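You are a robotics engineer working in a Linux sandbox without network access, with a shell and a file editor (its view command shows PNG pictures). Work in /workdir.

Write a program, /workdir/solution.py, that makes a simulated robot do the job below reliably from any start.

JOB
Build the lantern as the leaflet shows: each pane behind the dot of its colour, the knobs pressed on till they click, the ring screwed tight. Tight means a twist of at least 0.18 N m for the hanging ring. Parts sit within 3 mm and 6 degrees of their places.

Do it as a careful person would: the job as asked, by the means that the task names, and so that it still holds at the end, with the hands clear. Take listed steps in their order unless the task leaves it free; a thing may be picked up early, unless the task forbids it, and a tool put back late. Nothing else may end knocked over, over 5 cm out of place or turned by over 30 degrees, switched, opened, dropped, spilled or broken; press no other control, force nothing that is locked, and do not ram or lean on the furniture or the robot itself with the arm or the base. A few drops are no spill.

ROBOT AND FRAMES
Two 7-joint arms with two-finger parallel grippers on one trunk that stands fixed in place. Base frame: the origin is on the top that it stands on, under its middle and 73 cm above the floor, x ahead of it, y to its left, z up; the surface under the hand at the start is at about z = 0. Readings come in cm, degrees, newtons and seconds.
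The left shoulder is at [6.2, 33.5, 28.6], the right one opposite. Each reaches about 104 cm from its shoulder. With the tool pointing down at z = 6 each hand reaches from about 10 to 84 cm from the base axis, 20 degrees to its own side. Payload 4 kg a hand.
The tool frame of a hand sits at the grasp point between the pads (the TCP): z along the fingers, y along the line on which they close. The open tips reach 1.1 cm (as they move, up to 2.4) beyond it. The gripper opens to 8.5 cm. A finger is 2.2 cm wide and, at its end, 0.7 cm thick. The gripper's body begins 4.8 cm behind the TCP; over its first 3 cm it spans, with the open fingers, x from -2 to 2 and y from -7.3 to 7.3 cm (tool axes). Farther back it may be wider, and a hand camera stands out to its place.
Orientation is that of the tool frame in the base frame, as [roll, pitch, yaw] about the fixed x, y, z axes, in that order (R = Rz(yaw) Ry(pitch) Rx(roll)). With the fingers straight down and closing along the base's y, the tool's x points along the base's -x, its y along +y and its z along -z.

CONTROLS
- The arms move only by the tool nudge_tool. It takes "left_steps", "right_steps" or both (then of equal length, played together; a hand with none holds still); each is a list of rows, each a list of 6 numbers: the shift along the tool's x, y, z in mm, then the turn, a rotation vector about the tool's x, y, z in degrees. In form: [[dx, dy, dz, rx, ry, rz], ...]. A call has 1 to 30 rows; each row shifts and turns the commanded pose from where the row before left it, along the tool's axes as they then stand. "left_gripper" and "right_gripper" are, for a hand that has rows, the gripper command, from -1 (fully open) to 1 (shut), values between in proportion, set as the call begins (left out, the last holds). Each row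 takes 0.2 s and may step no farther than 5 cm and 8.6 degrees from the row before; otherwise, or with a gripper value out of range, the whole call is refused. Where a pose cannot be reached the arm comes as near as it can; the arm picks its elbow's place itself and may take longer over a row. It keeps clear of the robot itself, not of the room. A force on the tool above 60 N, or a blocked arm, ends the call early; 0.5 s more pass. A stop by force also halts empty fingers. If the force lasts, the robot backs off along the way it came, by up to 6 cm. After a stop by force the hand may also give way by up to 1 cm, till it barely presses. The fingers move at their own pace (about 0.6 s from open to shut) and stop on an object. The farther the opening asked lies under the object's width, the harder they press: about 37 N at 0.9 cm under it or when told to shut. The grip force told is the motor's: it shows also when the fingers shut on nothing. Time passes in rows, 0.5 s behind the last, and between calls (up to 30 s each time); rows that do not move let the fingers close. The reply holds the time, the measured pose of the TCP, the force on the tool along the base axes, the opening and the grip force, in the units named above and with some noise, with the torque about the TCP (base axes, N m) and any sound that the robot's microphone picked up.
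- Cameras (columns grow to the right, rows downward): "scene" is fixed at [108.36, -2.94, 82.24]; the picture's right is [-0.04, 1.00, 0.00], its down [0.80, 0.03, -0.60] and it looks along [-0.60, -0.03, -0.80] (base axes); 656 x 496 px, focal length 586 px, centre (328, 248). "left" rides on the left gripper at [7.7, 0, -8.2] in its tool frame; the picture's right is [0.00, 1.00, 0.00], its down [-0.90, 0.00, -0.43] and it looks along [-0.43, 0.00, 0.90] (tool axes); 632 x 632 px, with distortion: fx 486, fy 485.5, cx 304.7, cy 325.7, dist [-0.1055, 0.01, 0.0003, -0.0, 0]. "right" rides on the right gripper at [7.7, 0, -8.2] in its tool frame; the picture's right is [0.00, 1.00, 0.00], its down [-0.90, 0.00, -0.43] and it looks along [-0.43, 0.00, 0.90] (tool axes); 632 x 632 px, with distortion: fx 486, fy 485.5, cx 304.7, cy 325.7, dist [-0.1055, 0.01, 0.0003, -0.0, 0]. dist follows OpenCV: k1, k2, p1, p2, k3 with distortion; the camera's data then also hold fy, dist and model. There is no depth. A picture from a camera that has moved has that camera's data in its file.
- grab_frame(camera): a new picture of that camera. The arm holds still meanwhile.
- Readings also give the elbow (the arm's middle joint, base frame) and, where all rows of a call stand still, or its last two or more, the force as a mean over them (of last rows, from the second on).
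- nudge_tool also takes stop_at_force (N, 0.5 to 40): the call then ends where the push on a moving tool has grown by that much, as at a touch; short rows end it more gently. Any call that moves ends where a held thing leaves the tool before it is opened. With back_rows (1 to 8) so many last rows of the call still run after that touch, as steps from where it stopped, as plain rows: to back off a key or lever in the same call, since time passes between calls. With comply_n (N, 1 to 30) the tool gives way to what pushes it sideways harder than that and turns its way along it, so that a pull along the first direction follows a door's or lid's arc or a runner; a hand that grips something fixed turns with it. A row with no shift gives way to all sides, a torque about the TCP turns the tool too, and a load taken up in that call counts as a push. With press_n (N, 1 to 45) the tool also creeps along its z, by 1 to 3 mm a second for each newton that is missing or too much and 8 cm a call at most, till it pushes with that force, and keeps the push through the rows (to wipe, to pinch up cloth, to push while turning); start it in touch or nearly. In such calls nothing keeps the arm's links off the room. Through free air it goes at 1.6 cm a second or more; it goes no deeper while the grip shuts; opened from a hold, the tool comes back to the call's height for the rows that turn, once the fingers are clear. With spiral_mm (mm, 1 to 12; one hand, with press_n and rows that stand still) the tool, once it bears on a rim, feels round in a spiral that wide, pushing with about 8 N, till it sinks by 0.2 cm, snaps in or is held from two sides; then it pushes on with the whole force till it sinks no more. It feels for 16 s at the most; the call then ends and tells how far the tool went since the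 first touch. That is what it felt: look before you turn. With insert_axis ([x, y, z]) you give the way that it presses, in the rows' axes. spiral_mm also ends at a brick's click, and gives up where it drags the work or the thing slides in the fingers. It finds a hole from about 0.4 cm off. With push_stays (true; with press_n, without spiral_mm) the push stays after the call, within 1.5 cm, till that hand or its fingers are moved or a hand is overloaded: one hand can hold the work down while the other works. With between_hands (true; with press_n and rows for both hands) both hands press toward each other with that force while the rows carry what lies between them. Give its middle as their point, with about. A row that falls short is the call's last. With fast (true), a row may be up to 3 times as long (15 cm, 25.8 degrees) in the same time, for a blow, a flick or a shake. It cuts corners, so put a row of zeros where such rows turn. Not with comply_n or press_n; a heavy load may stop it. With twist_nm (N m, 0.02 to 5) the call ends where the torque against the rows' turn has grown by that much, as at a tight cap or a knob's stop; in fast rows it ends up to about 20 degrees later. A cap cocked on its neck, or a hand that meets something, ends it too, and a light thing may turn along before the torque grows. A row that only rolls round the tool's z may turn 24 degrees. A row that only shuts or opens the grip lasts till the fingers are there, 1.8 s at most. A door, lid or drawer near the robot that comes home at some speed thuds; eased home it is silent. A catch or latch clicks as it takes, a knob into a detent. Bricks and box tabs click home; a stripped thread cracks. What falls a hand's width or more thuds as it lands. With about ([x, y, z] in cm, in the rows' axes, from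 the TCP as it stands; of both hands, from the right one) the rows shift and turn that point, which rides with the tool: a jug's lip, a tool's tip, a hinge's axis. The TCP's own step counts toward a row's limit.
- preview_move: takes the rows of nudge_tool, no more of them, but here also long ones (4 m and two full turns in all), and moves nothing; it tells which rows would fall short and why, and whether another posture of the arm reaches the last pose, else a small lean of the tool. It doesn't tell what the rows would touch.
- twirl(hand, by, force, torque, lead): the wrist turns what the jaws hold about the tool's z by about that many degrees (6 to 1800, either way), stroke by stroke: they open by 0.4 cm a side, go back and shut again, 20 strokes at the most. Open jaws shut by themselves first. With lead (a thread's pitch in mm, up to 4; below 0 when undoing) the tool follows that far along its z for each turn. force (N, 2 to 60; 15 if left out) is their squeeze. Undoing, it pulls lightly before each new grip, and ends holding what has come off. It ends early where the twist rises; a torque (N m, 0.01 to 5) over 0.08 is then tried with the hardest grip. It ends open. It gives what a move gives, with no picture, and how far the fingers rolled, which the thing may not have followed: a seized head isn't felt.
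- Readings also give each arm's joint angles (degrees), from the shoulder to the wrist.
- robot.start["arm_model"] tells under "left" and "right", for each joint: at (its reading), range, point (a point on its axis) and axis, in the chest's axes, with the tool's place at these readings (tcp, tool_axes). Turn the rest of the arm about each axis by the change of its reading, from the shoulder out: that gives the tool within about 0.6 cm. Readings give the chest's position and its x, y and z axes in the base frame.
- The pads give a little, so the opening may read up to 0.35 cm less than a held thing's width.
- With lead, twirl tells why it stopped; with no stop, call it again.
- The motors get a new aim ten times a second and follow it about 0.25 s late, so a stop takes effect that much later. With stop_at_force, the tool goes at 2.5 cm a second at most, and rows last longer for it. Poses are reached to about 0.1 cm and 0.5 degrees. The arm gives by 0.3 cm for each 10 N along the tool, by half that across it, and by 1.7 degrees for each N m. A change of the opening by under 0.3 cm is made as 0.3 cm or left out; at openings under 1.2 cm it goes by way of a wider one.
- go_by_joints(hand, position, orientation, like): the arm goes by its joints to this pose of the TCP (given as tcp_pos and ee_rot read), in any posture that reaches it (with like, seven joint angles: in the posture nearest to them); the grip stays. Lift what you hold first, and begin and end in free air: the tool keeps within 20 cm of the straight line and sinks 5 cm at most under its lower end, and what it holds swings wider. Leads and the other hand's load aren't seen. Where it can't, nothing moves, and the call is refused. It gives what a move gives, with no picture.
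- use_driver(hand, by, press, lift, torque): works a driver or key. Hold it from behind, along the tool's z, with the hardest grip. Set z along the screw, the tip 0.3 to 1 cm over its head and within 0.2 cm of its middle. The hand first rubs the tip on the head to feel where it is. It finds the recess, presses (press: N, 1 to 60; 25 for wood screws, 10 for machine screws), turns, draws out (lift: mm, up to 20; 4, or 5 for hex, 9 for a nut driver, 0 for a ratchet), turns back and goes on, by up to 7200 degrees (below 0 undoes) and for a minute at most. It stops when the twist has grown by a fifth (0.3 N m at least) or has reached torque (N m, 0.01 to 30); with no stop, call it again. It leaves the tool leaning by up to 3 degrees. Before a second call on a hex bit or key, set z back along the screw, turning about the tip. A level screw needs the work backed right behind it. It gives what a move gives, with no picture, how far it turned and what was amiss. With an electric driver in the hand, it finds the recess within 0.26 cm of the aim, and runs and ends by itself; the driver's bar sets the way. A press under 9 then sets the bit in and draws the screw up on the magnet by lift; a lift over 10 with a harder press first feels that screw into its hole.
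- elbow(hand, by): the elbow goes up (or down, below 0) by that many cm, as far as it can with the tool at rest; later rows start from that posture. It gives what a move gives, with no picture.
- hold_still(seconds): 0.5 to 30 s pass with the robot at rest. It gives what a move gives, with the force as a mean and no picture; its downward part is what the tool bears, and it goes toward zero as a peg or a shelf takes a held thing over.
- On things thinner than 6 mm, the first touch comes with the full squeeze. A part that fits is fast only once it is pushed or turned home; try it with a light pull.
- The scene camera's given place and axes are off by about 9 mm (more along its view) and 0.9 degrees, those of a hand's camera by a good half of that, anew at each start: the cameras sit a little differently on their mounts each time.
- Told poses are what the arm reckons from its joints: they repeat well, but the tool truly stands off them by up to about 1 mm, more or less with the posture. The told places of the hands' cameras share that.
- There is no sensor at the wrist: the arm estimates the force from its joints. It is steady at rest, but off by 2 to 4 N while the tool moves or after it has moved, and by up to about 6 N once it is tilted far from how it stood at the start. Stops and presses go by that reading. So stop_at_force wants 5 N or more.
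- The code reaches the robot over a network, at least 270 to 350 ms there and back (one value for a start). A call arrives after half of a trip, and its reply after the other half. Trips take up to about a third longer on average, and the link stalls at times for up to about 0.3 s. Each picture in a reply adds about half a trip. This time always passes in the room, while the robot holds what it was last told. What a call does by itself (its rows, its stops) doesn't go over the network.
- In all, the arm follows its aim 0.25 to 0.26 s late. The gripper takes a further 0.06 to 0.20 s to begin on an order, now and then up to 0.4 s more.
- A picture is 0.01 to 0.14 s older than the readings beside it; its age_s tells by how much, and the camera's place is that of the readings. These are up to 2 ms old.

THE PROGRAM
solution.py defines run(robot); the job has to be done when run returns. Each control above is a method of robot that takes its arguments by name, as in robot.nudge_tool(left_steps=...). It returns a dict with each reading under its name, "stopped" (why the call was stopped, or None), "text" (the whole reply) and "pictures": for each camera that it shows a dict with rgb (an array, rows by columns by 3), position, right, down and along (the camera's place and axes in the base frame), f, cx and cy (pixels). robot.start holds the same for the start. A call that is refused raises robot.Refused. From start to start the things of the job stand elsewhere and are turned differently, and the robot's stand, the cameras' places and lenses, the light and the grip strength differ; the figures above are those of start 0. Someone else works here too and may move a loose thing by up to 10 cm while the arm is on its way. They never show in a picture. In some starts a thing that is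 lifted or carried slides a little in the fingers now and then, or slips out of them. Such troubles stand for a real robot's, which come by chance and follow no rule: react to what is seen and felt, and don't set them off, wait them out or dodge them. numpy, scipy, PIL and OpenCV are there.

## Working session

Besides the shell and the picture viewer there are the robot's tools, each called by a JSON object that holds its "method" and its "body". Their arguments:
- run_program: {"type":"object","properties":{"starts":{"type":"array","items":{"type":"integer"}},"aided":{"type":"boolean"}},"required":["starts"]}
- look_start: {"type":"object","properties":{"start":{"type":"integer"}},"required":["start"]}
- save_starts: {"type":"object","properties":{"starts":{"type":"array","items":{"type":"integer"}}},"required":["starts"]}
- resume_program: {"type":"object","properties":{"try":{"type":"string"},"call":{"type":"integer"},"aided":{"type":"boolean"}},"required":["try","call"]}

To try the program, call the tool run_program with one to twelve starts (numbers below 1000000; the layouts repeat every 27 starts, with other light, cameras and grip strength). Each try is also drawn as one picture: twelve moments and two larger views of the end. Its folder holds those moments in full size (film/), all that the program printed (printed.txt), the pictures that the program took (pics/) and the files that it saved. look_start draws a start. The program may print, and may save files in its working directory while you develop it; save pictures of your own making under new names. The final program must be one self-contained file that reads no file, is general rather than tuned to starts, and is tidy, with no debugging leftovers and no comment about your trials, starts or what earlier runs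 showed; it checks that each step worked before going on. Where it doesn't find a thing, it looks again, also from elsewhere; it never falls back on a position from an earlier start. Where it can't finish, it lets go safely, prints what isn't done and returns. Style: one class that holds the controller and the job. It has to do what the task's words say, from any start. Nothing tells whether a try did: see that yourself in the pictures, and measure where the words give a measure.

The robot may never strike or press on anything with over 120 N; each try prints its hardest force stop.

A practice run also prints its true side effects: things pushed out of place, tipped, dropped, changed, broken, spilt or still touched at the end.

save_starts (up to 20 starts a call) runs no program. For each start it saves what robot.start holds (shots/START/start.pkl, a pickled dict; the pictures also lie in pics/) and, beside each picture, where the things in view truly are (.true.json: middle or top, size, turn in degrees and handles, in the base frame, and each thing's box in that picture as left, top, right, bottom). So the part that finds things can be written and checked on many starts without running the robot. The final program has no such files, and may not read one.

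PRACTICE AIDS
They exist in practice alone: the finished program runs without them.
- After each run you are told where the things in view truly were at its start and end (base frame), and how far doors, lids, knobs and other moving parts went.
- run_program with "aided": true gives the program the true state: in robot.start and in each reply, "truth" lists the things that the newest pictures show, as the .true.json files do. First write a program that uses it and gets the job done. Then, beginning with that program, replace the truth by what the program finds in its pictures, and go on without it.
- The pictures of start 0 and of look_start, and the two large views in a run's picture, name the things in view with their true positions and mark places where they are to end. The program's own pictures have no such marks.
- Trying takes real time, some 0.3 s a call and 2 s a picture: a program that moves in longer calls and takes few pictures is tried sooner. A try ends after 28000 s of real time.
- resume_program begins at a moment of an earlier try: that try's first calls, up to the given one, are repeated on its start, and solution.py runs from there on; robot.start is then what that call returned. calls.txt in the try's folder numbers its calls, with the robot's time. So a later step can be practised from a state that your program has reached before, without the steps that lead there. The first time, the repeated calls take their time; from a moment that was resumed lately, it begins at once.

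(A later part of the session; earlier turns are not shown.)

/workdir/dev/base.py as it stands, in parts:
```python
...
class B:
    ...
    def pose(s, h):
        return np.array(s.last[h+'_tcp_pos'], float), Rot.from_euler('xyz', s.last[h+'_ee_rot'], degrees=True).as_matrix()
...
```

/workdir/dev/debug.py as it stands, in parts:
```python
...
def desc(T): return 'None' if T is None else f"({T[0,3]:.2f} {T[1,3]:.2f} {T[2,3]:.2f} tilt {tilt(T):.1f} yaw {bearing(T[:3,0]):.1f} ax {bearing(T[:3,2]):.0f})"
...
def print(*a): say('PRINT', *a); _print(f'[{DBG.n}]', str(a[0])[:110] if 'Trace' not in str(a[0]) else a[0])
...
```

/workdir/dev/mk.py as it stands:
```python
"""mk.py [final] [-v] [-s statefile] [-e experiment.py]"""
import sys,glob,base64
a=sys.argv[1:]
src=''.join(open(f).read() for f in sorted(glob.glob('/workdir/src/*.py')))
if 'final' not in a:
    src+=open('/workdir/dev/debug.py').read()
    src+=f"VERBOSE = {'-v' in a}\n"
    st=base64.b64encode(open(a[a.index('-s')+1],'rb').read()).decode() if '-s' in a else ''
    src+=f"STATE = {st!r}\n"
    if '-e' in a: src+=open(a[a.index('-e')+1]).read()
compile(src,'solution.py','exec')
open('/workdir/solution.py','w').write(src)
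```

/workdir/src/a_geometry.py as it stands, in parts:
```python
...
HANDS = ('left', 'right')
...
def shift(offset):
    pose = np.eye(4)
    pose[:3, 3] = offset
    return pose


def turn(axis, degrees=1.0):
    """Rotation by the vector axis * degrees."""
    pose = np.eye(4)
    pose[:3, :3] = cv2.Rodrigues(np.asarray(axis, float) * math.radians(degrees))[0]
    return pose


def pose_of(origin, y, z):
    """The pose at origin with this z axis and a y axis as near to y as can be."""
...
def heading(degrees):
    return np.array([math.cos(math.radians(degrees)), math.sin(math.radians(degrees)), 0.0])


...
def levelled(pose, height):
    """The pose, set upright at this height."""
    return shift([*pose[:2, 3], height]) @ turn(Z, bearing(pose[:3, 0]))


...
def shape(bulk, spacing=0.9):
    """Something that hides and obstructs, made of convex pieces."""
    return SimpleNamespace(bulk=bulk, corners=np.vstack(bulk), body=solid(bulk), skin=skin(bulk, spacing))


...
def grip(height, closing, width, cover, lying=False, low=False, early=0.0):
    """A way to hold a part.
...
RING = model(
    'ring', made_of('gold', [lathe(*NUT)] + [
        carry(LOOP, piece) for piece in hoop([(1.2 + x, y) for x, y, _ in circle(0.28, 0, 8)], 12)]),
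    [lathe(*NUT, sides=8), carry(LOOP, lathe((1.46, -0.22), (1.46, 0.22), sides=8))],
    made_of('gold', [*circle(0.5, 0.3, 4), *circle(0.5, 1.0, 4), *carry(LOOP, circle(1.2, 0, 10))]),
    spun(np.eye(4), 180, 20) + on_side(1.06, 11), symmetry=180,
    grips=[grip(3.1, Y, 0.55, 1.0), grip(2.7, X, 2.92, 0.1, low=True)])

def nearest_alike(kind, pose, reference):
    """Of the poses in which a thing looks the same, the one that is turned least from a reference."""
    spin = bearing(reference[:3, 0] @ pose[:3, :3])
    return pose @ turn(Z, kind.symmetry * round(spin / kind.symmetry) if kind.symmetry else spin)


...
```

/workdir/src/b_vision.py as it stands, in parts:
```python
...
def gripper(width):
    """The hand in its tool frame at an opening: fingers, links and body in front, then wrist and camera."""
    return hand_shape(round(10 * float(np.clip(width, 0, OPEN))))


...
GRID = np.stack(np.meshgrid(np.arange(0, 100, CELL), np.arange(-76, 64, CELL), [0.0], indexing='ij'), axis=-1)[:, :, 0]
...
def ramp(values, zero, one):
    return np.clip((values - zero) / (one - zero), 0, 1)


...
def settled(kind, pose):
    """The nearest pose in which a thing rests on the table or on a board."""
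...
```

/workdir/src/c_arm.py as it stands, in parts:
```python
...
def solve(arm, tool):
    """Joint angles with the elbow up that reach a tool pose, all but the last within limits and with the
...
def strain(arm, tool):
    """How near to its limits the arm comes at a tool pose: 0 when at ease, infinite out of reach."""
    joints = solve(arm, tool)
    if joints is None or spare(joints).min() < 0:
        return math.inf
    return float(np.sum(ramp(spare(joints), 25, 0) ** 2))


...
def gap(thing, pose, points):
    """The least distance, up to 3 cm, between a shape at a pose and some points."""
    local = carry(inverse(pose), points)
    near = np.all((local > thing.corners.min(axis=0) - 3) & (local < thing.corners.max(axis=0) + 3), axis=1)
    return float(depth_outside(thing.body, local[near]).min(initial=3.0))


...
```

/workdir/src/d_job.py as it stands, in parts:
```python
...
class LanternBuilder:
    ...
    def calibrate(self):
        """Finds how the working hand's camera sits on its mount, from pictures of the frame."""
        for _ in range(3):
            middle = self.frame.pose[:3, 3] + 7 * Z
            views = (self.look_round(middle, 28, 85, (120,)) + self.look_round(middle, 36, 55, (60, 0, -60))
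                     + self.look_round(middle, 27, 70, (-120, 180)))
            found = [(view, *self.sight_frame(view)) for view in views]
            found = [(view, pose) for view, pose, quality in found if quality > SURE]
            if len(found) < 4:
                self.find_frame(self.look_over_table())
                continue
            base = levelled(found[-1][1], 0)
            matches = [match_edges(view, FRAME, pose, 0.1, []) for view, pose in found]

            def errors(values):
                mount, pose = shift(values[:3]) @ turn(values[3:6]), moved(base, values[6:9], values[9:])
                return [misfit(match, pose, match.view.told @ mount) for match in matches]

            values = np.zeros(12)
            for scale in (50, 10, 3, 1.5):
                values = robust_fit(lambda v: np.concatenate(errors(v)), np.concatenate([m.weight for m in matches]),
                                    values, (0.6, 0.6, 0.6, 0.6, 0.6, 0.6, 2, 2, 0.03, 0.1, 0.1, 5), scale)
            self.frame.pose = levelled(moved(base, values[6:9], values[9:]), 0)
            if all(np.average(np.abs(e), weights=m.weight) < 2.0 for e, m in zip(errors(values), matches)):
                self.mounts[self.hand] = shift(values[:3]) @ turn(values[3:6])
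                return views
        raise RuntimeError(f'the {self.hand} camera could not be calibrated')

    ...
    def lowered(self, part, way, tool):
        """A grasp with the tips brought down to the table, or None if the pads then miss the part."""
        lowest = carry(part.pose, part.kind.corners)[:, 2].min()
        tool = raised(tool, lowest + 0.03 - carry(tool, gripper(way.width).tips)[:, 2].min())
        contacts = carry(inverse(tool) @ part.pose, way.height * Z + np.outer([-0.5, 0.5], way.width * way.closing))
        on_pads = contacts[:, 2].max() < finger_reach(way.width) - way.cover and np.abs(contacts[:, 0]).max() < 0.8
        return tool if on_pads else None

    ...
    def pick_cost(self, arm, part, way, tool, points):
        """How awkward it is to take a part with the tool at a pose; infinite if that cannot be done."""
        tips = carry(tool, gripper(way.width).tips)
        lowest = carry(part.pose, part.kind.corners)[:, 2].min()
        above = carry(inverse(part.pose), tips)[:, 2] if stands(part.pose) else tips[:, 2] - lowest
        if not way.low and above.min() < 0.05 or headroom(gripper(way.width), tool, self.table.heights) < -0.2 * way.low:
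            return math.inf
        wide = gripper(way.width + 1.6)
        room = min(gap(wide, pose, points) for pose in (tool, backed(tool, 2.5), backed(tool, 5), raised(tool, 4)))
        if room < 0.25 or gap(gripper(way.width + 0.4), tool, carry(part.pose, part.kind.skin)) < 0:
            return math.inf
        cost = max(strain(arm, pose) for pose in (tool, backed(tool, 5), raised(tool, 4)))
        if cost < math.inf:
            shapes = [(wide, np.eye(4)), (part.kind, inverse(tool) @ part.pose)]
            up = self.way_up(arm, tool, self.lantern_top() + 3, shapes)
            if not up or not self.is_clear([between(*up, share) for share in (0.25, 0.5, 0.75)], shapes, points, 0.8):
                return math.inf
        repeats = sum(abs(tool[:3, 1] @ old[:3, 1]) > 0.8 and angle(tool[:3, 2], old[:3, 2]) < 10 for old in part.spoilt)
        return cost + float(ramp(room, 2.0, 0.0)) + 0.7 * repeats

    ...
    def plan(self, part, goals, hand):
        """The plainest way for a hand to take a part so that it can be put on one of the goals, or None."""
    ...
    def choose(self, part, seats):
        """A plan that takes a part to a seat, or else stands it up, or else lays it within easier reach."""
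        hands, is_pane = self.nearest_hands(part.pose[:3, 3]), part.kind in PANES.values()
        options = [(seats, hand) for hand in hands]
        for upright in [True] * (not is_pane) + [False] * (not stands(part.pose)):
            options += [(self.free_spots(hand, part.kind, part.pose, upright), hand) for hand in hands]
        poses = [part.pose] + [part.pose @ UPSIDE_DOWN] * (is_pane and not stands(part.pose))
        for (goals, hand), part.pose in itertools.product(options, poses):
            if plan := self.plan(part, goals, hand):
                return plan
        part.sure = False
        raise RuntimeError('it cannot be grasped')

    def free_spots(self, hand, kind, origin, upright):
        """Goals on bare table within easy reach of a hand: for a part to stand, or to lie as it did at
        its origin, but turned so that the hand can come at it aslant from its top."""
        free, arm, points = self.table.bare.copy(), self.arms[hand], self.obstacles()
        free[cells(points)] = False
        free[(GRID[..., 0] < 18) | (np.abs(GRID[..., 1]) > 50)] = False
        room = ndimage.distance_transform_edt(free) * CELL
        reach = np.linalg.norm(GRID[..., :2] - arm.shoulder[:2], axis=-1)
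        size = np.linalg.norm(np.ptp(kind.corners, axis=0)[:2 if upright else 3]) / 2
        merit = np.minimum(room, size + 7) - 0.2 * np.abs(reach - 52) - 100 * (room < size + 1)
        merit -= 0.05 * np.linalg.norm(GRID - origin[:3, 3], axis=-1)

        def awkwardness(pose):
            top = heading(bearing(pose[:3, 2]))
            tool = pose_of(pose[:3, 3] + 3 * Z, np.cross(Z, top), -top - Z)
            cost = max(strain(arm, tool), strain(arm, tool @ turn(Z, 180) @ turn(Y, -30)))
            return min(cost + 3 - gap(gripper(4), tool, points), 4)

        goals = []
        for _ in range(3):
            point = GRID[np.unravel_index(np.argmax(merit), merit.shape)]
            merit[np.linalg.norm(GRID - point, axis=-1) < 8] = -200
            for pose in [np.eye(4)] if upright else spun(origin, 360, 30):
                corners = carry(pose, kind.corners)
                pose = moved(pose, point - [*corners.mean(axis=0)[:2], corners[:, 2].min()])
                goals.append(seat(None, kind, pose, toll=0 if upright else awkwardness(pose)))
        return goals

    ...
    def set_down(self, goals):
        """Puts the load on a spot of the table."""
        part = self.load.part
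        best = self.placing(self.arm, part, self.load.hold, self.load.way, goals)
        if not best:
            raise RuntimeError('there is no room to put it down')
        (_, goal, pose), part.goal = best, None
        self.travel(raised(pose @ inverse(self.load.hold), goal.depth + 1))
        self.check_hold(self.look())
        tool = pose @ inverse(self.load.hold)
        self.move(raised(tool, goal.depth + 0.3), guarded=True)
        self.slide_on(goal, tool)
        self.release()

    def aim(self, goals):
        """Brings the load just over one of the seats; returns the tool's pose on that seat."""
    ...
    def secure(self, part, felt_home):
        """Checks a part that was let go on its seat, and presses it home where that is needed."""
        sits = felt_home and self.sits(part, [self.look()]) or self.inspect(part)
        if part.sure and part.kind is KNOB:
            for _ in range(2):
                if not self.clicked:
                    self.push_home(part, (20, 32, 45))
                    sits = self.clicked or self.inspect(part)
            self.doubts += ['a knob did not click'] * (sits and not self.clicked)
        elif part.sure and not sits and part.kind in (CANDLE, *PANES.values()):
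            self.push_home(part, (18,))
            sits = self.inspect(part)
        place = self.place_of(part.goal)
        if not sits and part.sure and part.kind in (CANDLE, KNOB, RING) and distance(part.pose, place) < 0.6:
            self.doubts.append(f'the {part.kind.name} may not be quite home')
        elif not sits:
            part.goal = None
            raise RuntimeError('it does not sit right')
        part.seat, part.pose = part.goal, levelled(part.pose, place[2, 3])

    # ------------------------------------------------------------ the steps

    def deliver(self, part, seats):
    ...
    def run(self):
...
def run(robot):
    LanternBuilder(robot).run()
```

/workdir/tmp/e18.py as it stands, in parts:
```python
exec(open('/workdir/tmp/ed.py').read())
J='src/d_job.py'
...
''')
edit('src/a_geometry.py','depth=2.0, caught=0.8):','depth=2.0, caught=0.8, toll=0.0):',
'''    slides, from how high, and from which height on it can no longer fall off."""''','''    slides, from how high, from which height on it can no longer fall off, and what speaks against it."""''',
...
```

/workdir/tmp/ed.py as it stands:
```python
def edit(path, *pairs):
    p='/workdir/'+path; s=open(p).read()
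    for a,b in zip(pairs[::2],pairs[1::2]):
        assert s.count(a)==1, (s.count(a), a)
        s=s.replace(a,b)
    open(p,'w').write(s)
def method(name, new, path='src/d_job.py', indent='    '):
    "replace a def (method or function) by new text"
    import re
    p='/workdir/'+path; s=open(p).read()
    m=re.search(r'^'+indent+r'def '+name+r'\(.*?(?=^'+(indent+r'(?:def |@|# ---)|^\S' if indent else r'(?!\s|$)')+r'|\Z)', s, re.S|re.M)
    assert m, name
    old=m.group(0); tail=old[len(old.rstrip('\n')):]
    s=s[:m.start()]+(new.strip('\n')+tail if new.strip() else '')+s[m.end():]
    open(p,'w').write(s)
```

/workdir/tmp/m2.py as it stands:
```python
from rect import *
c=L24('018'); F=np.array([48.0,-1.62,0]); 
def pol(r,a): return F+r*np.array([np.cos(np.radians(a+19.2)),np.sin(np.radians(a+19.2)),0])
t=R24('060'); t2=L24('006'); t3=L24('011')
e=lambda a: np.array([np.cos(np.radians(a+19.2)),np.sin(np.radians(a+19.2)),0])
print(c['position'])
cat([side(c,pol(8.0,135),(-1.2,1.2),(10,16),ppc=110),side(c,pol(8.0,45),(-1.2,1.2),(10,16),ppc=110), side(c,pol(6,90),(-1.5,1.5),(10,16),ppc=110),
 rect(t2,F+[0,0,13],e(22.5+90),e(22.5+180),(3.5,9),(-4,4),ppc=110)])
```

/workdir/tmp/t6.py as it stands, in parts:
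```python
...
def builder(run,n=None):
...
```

View /workdir/tmp/s.png

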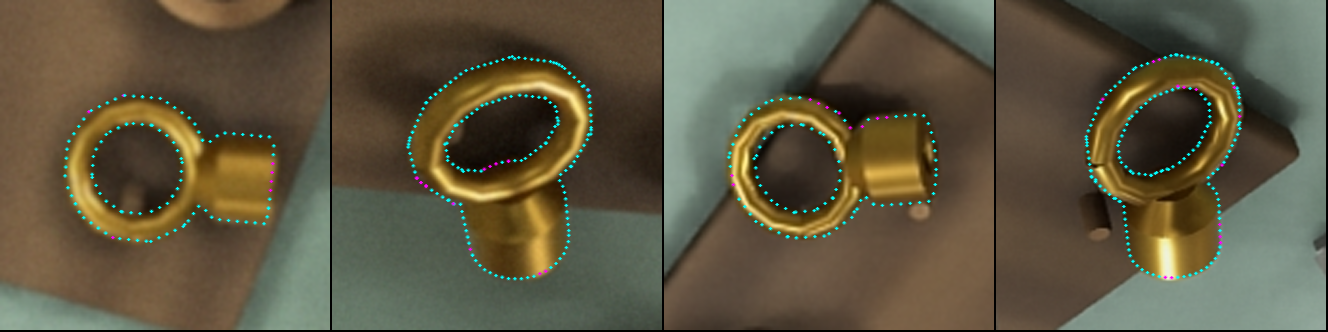

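```bash
cd /workdir && cat > tmp/e19.py <<'E'
exec(open('/workdir/tmp/ed.py').read())
J='src/d_job.py'
edit(J,'np.outer([-0.5, 0.5], way.width * way.closing)','np.outer([-0.4, 0.4], way.width * way.closing)',
'''        for _ in range(3):
            point = GRID''','''        for _ in range(7 if upright else 3):
            point = GRID''',
'''            merit[np.linalg.norm(GRID - point, axis=-1) < 8] = -200
''','''            if merit.max() < -50:
                break
            merit[np.linalg.norm(GRID - point, axis=-1) < 10] = -200
''',
'''toll=0 if upright else awkwardness(pose)))''','''toll=0.05 * len(goals) if upright else awkwardness(pose)))''',
'''            if plan := self.plan(part, goals, hand):''','''            if plan := goals and self.plan(part, goals, hand):''')
edit('src/a_geometry.py','grip(2.7, X, 2.92, 0.1, low=True)','grip(2.7, X, 2.92, 0.07, low=True)')
E
python3 tmp/e19.py && (python3 tmp/t6.py "[7,10]" 014_start0 014_start1 014_start3 014_start12 > tmp/a.txt 2>&1 & python3 tmp/t6.py "[7,10]" 014_start6 014_start7 014_start9  > tmp/b.txt 2>&1; wait); cat tmp/a.txt tmp/b.txt | sed -E 's/ +/ /g; s/yaw [-0-9.]+ //' | grep -vE "^[a-z].*tilt [01]\.0" | cut -c1-150
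```

```text
== 014_start0
knob [ 74.78 -12.5 1.55] tilt 90.0 ax 92 cost 4.37 (place 0.92) left h 0.95 w 1.5 aside -0.75 lean 60->30 to seat 8.3s
== 014_start1
knob [ 74.93 -12.82 1.55] tilt 90.0 ax -171 cost 7.33 (place 2.97) right h 1.15 w 1.5 aside 0.40 lean 30->60 to stand 3.9s
 knob [ 77.2 -42.4 0. ] tilt 0.0 ax 0 cost 1.20 (place 0.70) right h 0.95 w 1.5 aside 0.00 lean 15->15 to seat 3.9s
== 014_start3
knob [ 58.65 -39.92 1.53] tilt 90.0 ax -148 cost 5.64 (place 1.14) right h 0.95 w 1.5 aside -0.75 lean 45->45 to seat 4.4s
knob [ 59.69 -28.79 1.53] tilt 90.0 ax 151 cost 0.18 (place 0.00) right h 0.95 w 1.5 aside 0.00 lean 0->0 to lie 4.9s
 knob [ 60.38 -17.27 0.75] tilt 90.0 ax -89 cost 3.73 (place 0.92) right h 0.95 w 1.5 aside -0.75 lean 60->30 to seat 3.3s
== 014_start12
knob [ 59.96 -42.76 1.54] tilt 90.0 ax -68 cost 4.59 (place 1.87) right h 1.15 w 1.5 aside 0.40 lean 30->60 to stand 5.9s
 knob [62.4 -8.4 0. ] tilt 0.0 ax 0 cost 0.55 (place 0.55) right h 0.95 w 1.5 aside 0.00 lean 0->0 to seat 2.9s
ring [38.28 9.33 1.83] tilt 96.6 ax 106 cost 4.16 (place 1.00) left h 2.7 w 2.92 aside 0.51 lean 30->67 to stand j7 -145 5.0s
 ring [60. 42.8 0. ] tilt 0.0 ax 0 cost 0.31 (place 0.31) left h 3.1 w 0.55 aside 0.00 lean 0->0 to seat j7 -136 0.2s
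== 014_start6
knob [ 80.37 -19.34 1.54] tilt 90.0 ax -166 cost 4.31 (place 3.04) right h 0.95 w 1.5 aside -0.00 lean 15->15 to lie 5.6s
 knob [55.9 8.67 0.75] tilt 90.0 ax -166 cost 0.00 (place 0.00) left h 0.95 w 1.5 aside 0.00 lean 0->0 to lie 5.2s
 knob [61.87 1.3 0.75] tilt 90.0 ax 104 cost 3.89 (place 1.14) left h 0.95 w 1.5 aside 0.75 lean 45->45 to seat 8.4s
ring [23.01 4.59 1.96] tilt 102.9 ax 2 cost 2.49 (place 1.49) left h 2.7 w 2.92 aside -0.08 lean 15->75 to stand j7 154 5.5s
 ring [52.27 10.07 0. ] tilt 0.0 ax 0 cost 0.57 (place 0.32) left h 3.1 w 0.55 aside 0.00 lean 0->0 to seat j7 -144 0.5s
== 014_start7
knob [ 76.64 -11.06 1.55] tilt 90.0 ax -77 cost 6.82 (place 4.05) right h 1.07 w 2.15 aside -0.00 lean 15->15 to lie 3.1s
 knob [ 43.58 -17.18 0.75] tilt 90.0 ax 43 cost 4.73 (place 4.00) right h 0.95 w 1.5 aside 0.00 lean 0->0 to lie 26.7s
 knob [ 54.32 -32.51 0.75] tilt 90.0 ax -107 cost 2.41 (place 2.41) right h 0.95 w 1.5 aside -0.00 lean 0->0 to lie 4.2s
 knob [ 45.18 -17.22 0.75] tilt 90.0 ax 133 cost 4.42 (place 1.14) right h 0.95 w 1.5 aside 0.75 lean 45->45 to seat 1.8s
== 014_start9
knob [ 83.61 -19. 1.54] tilt 90.0 ax 97 cost 7.32 (place 4.18) right h 1.07 w 2.15 aside -0.40 lean 30->30 to lie 1.6s
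 knob [63.12 1.34 0.75] tilt 90.0 ax -173 cost 1.07 (place 1.07) left h 0.95 w 1.5 aside 0.00 lean 0->0 to lie 3.2s
 knob [62.14 5.28 0.75] tilt 90.0 ax 97 cost 3.80 (place 0.92) left h 0.95 w 1.5 aside -0.75 lean 60->30 to seat 1.9s
```

```bash
cd /workdir && cat > tmp/e20.py <<'E'
exec(open('/workdir/tmp/ed.py').read())
J='src/d_job.py'
edit(J,'''            cost = max(strain(arm, tool), strain(arm, tool @ turn(Z, 180) @ turn(Y, -30)))
            return min(cost + 3 - gap(gripper(4), tool, points), 4)
''','''            tool = tool @ turn(Z, 180) @ turn(Y, 30) if kind is RING else tool
            return min(strain(arm, tool) + 3 * ramp(gap(gripper(4), tool, points), 1.5, 0), 3)
''')
E
python3 tmp/e20.py && (python3 tmp/t6.py "[7]" 014_start1 014_start3 014_start9 > tmp/a.txt 2>&1 & python3 tmp/t6.py "[7]" 014_start6 014_start7  > tmp/b.txt 2>&1; wait); cat tmp/a.txt tmp/b.txt | sed -E 's/ +/ /g; s/yaw [-0-9.]+ //' | grep -vE "^[a-z].*tilt [01]\.0" | cut -c1-150
```

```text
== 014_start1
knob [ 74.93 -12.82 1.55] tilt 90.0 ax -171 cost 7.33 (place 2.97) right h 1.15 w 1.5 aside 0.40 lean 30->60 to stand 3.2s
 knob [ 77.2 -42.4 0. ] tilt 0.0 ax 0 cost 1.20 (place 0.70) right h 0.95 w 1.5 aside 0.00 lean 15->15 to seat 4.3s
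== 014_start3
knob [ 58.65 -39.92 1.53] tilt 90.0 ax -148 cost 5.64 (place 1.14) right h 0.95 w 1.5 aside -0.75 lean 45->45 to seat 3.2s
knob [ 59.69 -28.79 1.53] tilt 90.0 ax 151 cost 0.18 (place 0.00) right h 0.95 w 1.5 aside 0.00 lean 0->0 to lie 4.8s
 knob [ 60.38 -17.27 0.75] tilt 90.0 ax -89 cost 3.73 (place 0.92) right h 0.95 w 1.5 aside -0.75 lean 60->30 to seat 3.0s
== 014_start9
knob [ 83.61 -19. 1.54] tilt 90.0 ax 97 cost 4.27 (place 1.14) right h 1.07 w 2.15 aside -0.40 lean 30->30 to lie 2.1s
 knob [ 50.12 -32.7 0.75] tilt 90.0 ax -53 cost 1.03 (place 0.00) right h 1.07 w 2.15 aside -0.00 lean 0->0 to lie 1.1s
 knob [61.86 2.32 0.75] tilt 90.0 ax -83 cost 3.89 (place 1.14) right h 0.95 w 1.5 aside -0.75 lean 45->45 to seat 1.6s
== 014_start6
knob [ 80.37 -19.34 1.54] tilt 90.0 ax -166 cost 1.31 (place 0.05) right h 0.95 w 1.5 aside -0.00 lean 15->15 to lie 2.0s
 knob [45.49 10.08 0.75] tilt 90.0 ax 164 cost 3.83 (place 0.92) right h 0.95 w 1.5 aside -0.75 lean 60->30 to seat 4.1s
== 014_start7
knob [ 76.64 -11.06 1.55] tilt 90.0 ax -77 cost 4.16 (place 1.38) right h 1.07 w 2.15 aside -0.00 lean 15->15 to lie 3.3s
 knob [ 43.31 -16.08 0.75] tilt 90.0 ax -17 cost 4.72 (place 1.14) right h 0.95 w 1.5 aside -0.75 lean 45->45 to seat 3.9s
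```

```bash
cd /workdir && cat > tmp/mock.py <<'E'
exec(open('/workdir/tmp/t6.py').read().split("if __name__")[0])
class Mock:
    class Refused(Exception): pass
    def __init__(s,b):
        s.b=b; s.T={h:pose_of(b.arms[h].shoulder*[1,1,0]+38*heading(35*g)+40*Z,heading(35*g-90),-Z) for h,g in (('left',1),('right',-1))}; s.w={h:8.5 for h in HANDS}; s.n=0; s.t=0; s.turn=0; s.target=None
    def rd(s,stopped=None,text=''):
        r=dict(stopped=stopped,text=text,time_s=s.t); s.n+=1
        for h in HANDS:
            T=s.T[h]; a=SimpleNamespace(**{**vars(s.b.arms[h]),'floor':np.zeros(GRID.shape[:2])}); j=solve(a,T)
            if j is None: print('   !! unreachable',h,desc(T)); j=np.zeros(7)
            r.update({h+'_tcp_pos':T[:3,3].tolist(),h+'_ee_rot':Rotation.from_matrix(T[:3,:3]).as_euler('xyz',degrees=True).tolist(),h+'_grip_width':s.w[h],h+'_joint angles':j.tolist(),h+'_wrist_torque':[0,0,.4*(s.turn>2200 and s.w[h]<1)]})
        return r
    def nudge_tool(s,**a):
        h='left' if 'left_steps' in a else 'right'; rows=a[h+'_steps']; json.dumps(a); assert 1<=len(rows)<=30
        if h+'_gripper' in a: s.w[h]=max((1-a[h+'_gripper'])/2*8.5, s.target or 0)
        for r in rows:
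            assert np.linalg.norm(r[:3])<=50 and (np.linalg.norm(r[3:])<=8.6 or not any(r[:5]) and abs(r[5])<=24),r
            s.T[h]=s.T[h]@shift(np.array(r[:3])/10)@turn(r[3:]); s.t+=.2
            if 'press_n' in a: s.turn+=r[5]
            if 'twist_nm' in a and s.turn>2200: return s.rd('torque')
        s.t+=1
        return s.rd(text='heard: snap\n' if a.get('press_n',0)>30 else '')
    def go_by_joints(s,**a):
        json.dumps(a); T=shift(a['position']); T[:3,:3]=Rotation.from_euler('xyz',a['orientation'],degrees=True).as_matrix(); s.T[a['hand']]=T; s.t+=3; return s.rd()
    def hold_still(s,seconds): s.t+=1; return s.rd()
b=builder(sys.argv[1]); m=b.robot=Mock(b); b.reading=m.rd(); b.aimed=b.tool; b.clicked=False; b.doubts=[]
b.survey=lambda:None; b.look=lambda:1; b.refine=lambda part,views:part.pose; b.check_hold=lambda v:None; b.track=lambda v:True
def fit(views,kind,pose,*a,**k): return pose, 0.9-0.01*pose[2,3]
g0=b.grasp
def grasp(way,tool): m.target=way.width; return g0(way,tool)
b.grasp=grasp
r0=b.release
def release(): m.target=None; r0()
b.release=release
i0=b.install
def install(part,seats): i0(part,seats); print(part.kind.name,bool(part.seat),m.n,round(m.t),flush=True)
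b.install=install
s0=b.slide_on; fails=[2,9,10]; cnt=[0]
def slide_on(goal,tool):
    cnt[0]+=1
    if cnt[0] in fails and goal.host: raise RuntimeError('test')
    return s0(goal,tool)+(0.5 if cnt[0] in (4,5) else 0)
b.slide_on=slide_on
b.run()
E
time python3 tmp/mock.py 014_start6 2>&1 | tr '\n' ';' | cut -c1-2500
```

```text
candlestick True 19 40;drip pan False 36 78;drip pan: it cannot be grasped;Traceback (most recent call last):;  File "/workdir/tmp/mock.py", line 44, in <module>;    b.run();    ~~~~~^^;  File "core", line 1630, in run;  File "core", line 1628, in <lambda>;  File "core", line 1622, in build;  File "/workdir/tmp/mock.py", line 36, in install;    def install(part,seats): i0(part,seats); print(part.kind.name,bool(part.seat),m.n,round(m.t),flush=True);                             ~~^^^^^^^^^^^^;  File "core", line 1577, in install;  File "core", line 1556, in deliver;  File "core", line 1114, in search;  File "core", line 1077, in spot;  File "core", line 615, in detect;  File "core", line 559, in layers;  File "core", line 435, in uncovered;AttributeError: 'int' object has no attribute 'rgb';
real	0m9.750s
user	0m9.764s
sys	0m0.080s
```

```bash
cd /workdir && cat > tmp/e21.py <<'E'
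exec(open('/workdir/tmp/ed.py').read())
J='src/d_job.py'
edit(J,'''        part.seat, part.pose = part.goal, levelled(part.pose, place[2, 3])
''','''        part.seat, part.pose = part.goal, levelled(part.pose, place[2, 3])
        if not part.kind.symmetry:
            part.pose = nearest_alike(part.kind, part.pose, place)
''')
E
python3 tmp/e21.py; sed -i 's/^b.survey=lambda:None;/b.search=lambda part:setattr(part,"sure",True); b.survey=lambda:None;/' tmp/mock.py; time python3 tmp/mock.py 014_start6 2>&1 | tr '\n' ';' | cut -c1-2500
```

```text
candlestick True 19 40;drip pan: test;drip pan: it cannot be grasped;drip pan: it cannot be grasped;drip pan: it cannot be grasped;drip pan: it cannot be grasped;drip pan: it cannot be grasped;drip pan: it cannot be grasped;drip pan: it cannot be grasped;drip pan: it cannot be grasped;drip pan: it cannot be grasped;Stopped: the drip pan could not be fitted.;Not fitted: drip pan, candle, red pane, yellow pane, green pane, blue pane, red pane, yellow pane, green pane, blue pane, roof, knob, knob, knob, knob, crown, smoke hood, ring.;
real	0m24.141s
user	0m23.798s
sys	0m0.166s
```

```bash
cd /workdir && sed 's/^b.run()/b.run(); p=b.parts[1]; print(desc(p.pose), p.goal, b.width, b.load); pts=b.obstacles(p); print([(round(c,1),round(b.pick_cost(b.arm,p,w,t,pts),2)) for c,w,t in b.grasps(p)[:30]]); print(headroom(gripper(5.6),b.grasps(p)[0][2],b.table.heights))/; s/^b=builder/ATTEMPTS=2; b=builder/' tmp/mock.py > tmp/m2.py; python3 tmp/m2.py 014_start6 2>&1 | tail -3 | cut -c1-600
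```

```text
[48.4 12.4 -0.4] tilt 0.0 yaw 7.1 ax 30 None 6.300000000000001 None
[(0.0, inf), (0.0, inf), (0.0, inf), (0.0, inf), (0.0, inf), (0.0, inf), (0.0, inf), (0.0, inf), (0.0, inf), (0.0, inf), (0.0, inf), (0.0, inf), (0.0, inf), (0.0, inf), (0.0, inf), (0.0, inf), (0.0, inf), (0.0, inf), (0.0, inf), (0.0, inf), (0.0, inf), (0.0, inf), (0.0, inf), (0.0, inf), (0.4, inf), (0.4, inf), (0.4, inf), (0.4, inf), (0.4, inf), (0.4, inf)]
-0.2000000000000033
```

```bash
cd /workdir && cat > tmp/e22.py <<'E'
exec(open('/workdir/tmp/ed.py').read())
J='src/d_job.py'
edit(J,'''        self.slide_on(goal, tool)
        self.release()
''','''        self.slide_on(goal, tool)
        self.release()
        part.pose = settled(RING, pose) if part.kind is RING else pose
''','< -0.2 * way.low:','< -0.15:')
E
python3 tmp/e22.py; time python3 tmp/mock.py 014_start6 2>&1 | tr '\n' ';' | cut -c1-2500
```

```text
candlestick True 19 40;drip pan: test;drip pan True 59 130;candle True 78 172;red pane True 96 212;green pane True 114 252;blue pane True 132 293;yellow pane: test;yellow pane True 172 379;red pane True 190 419;green pane True 208 459;blue pane True 227 501;yellow pane True 245 541;roof True 264 581;knob False 284 630;knob True 312 694;knob True 342 757;knob True 373 823;knob True 402 886;crown True 423 933;smoke hood True 443 977;ring False 463 1024;ring True 543 1253;All parts are fitted.;
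real	0m28.281s
user	0m36.146s
sys	0m0.280s
```

```bash
cd /workdir && python3 dev/mk.py -v
```

```text
(no output)
```

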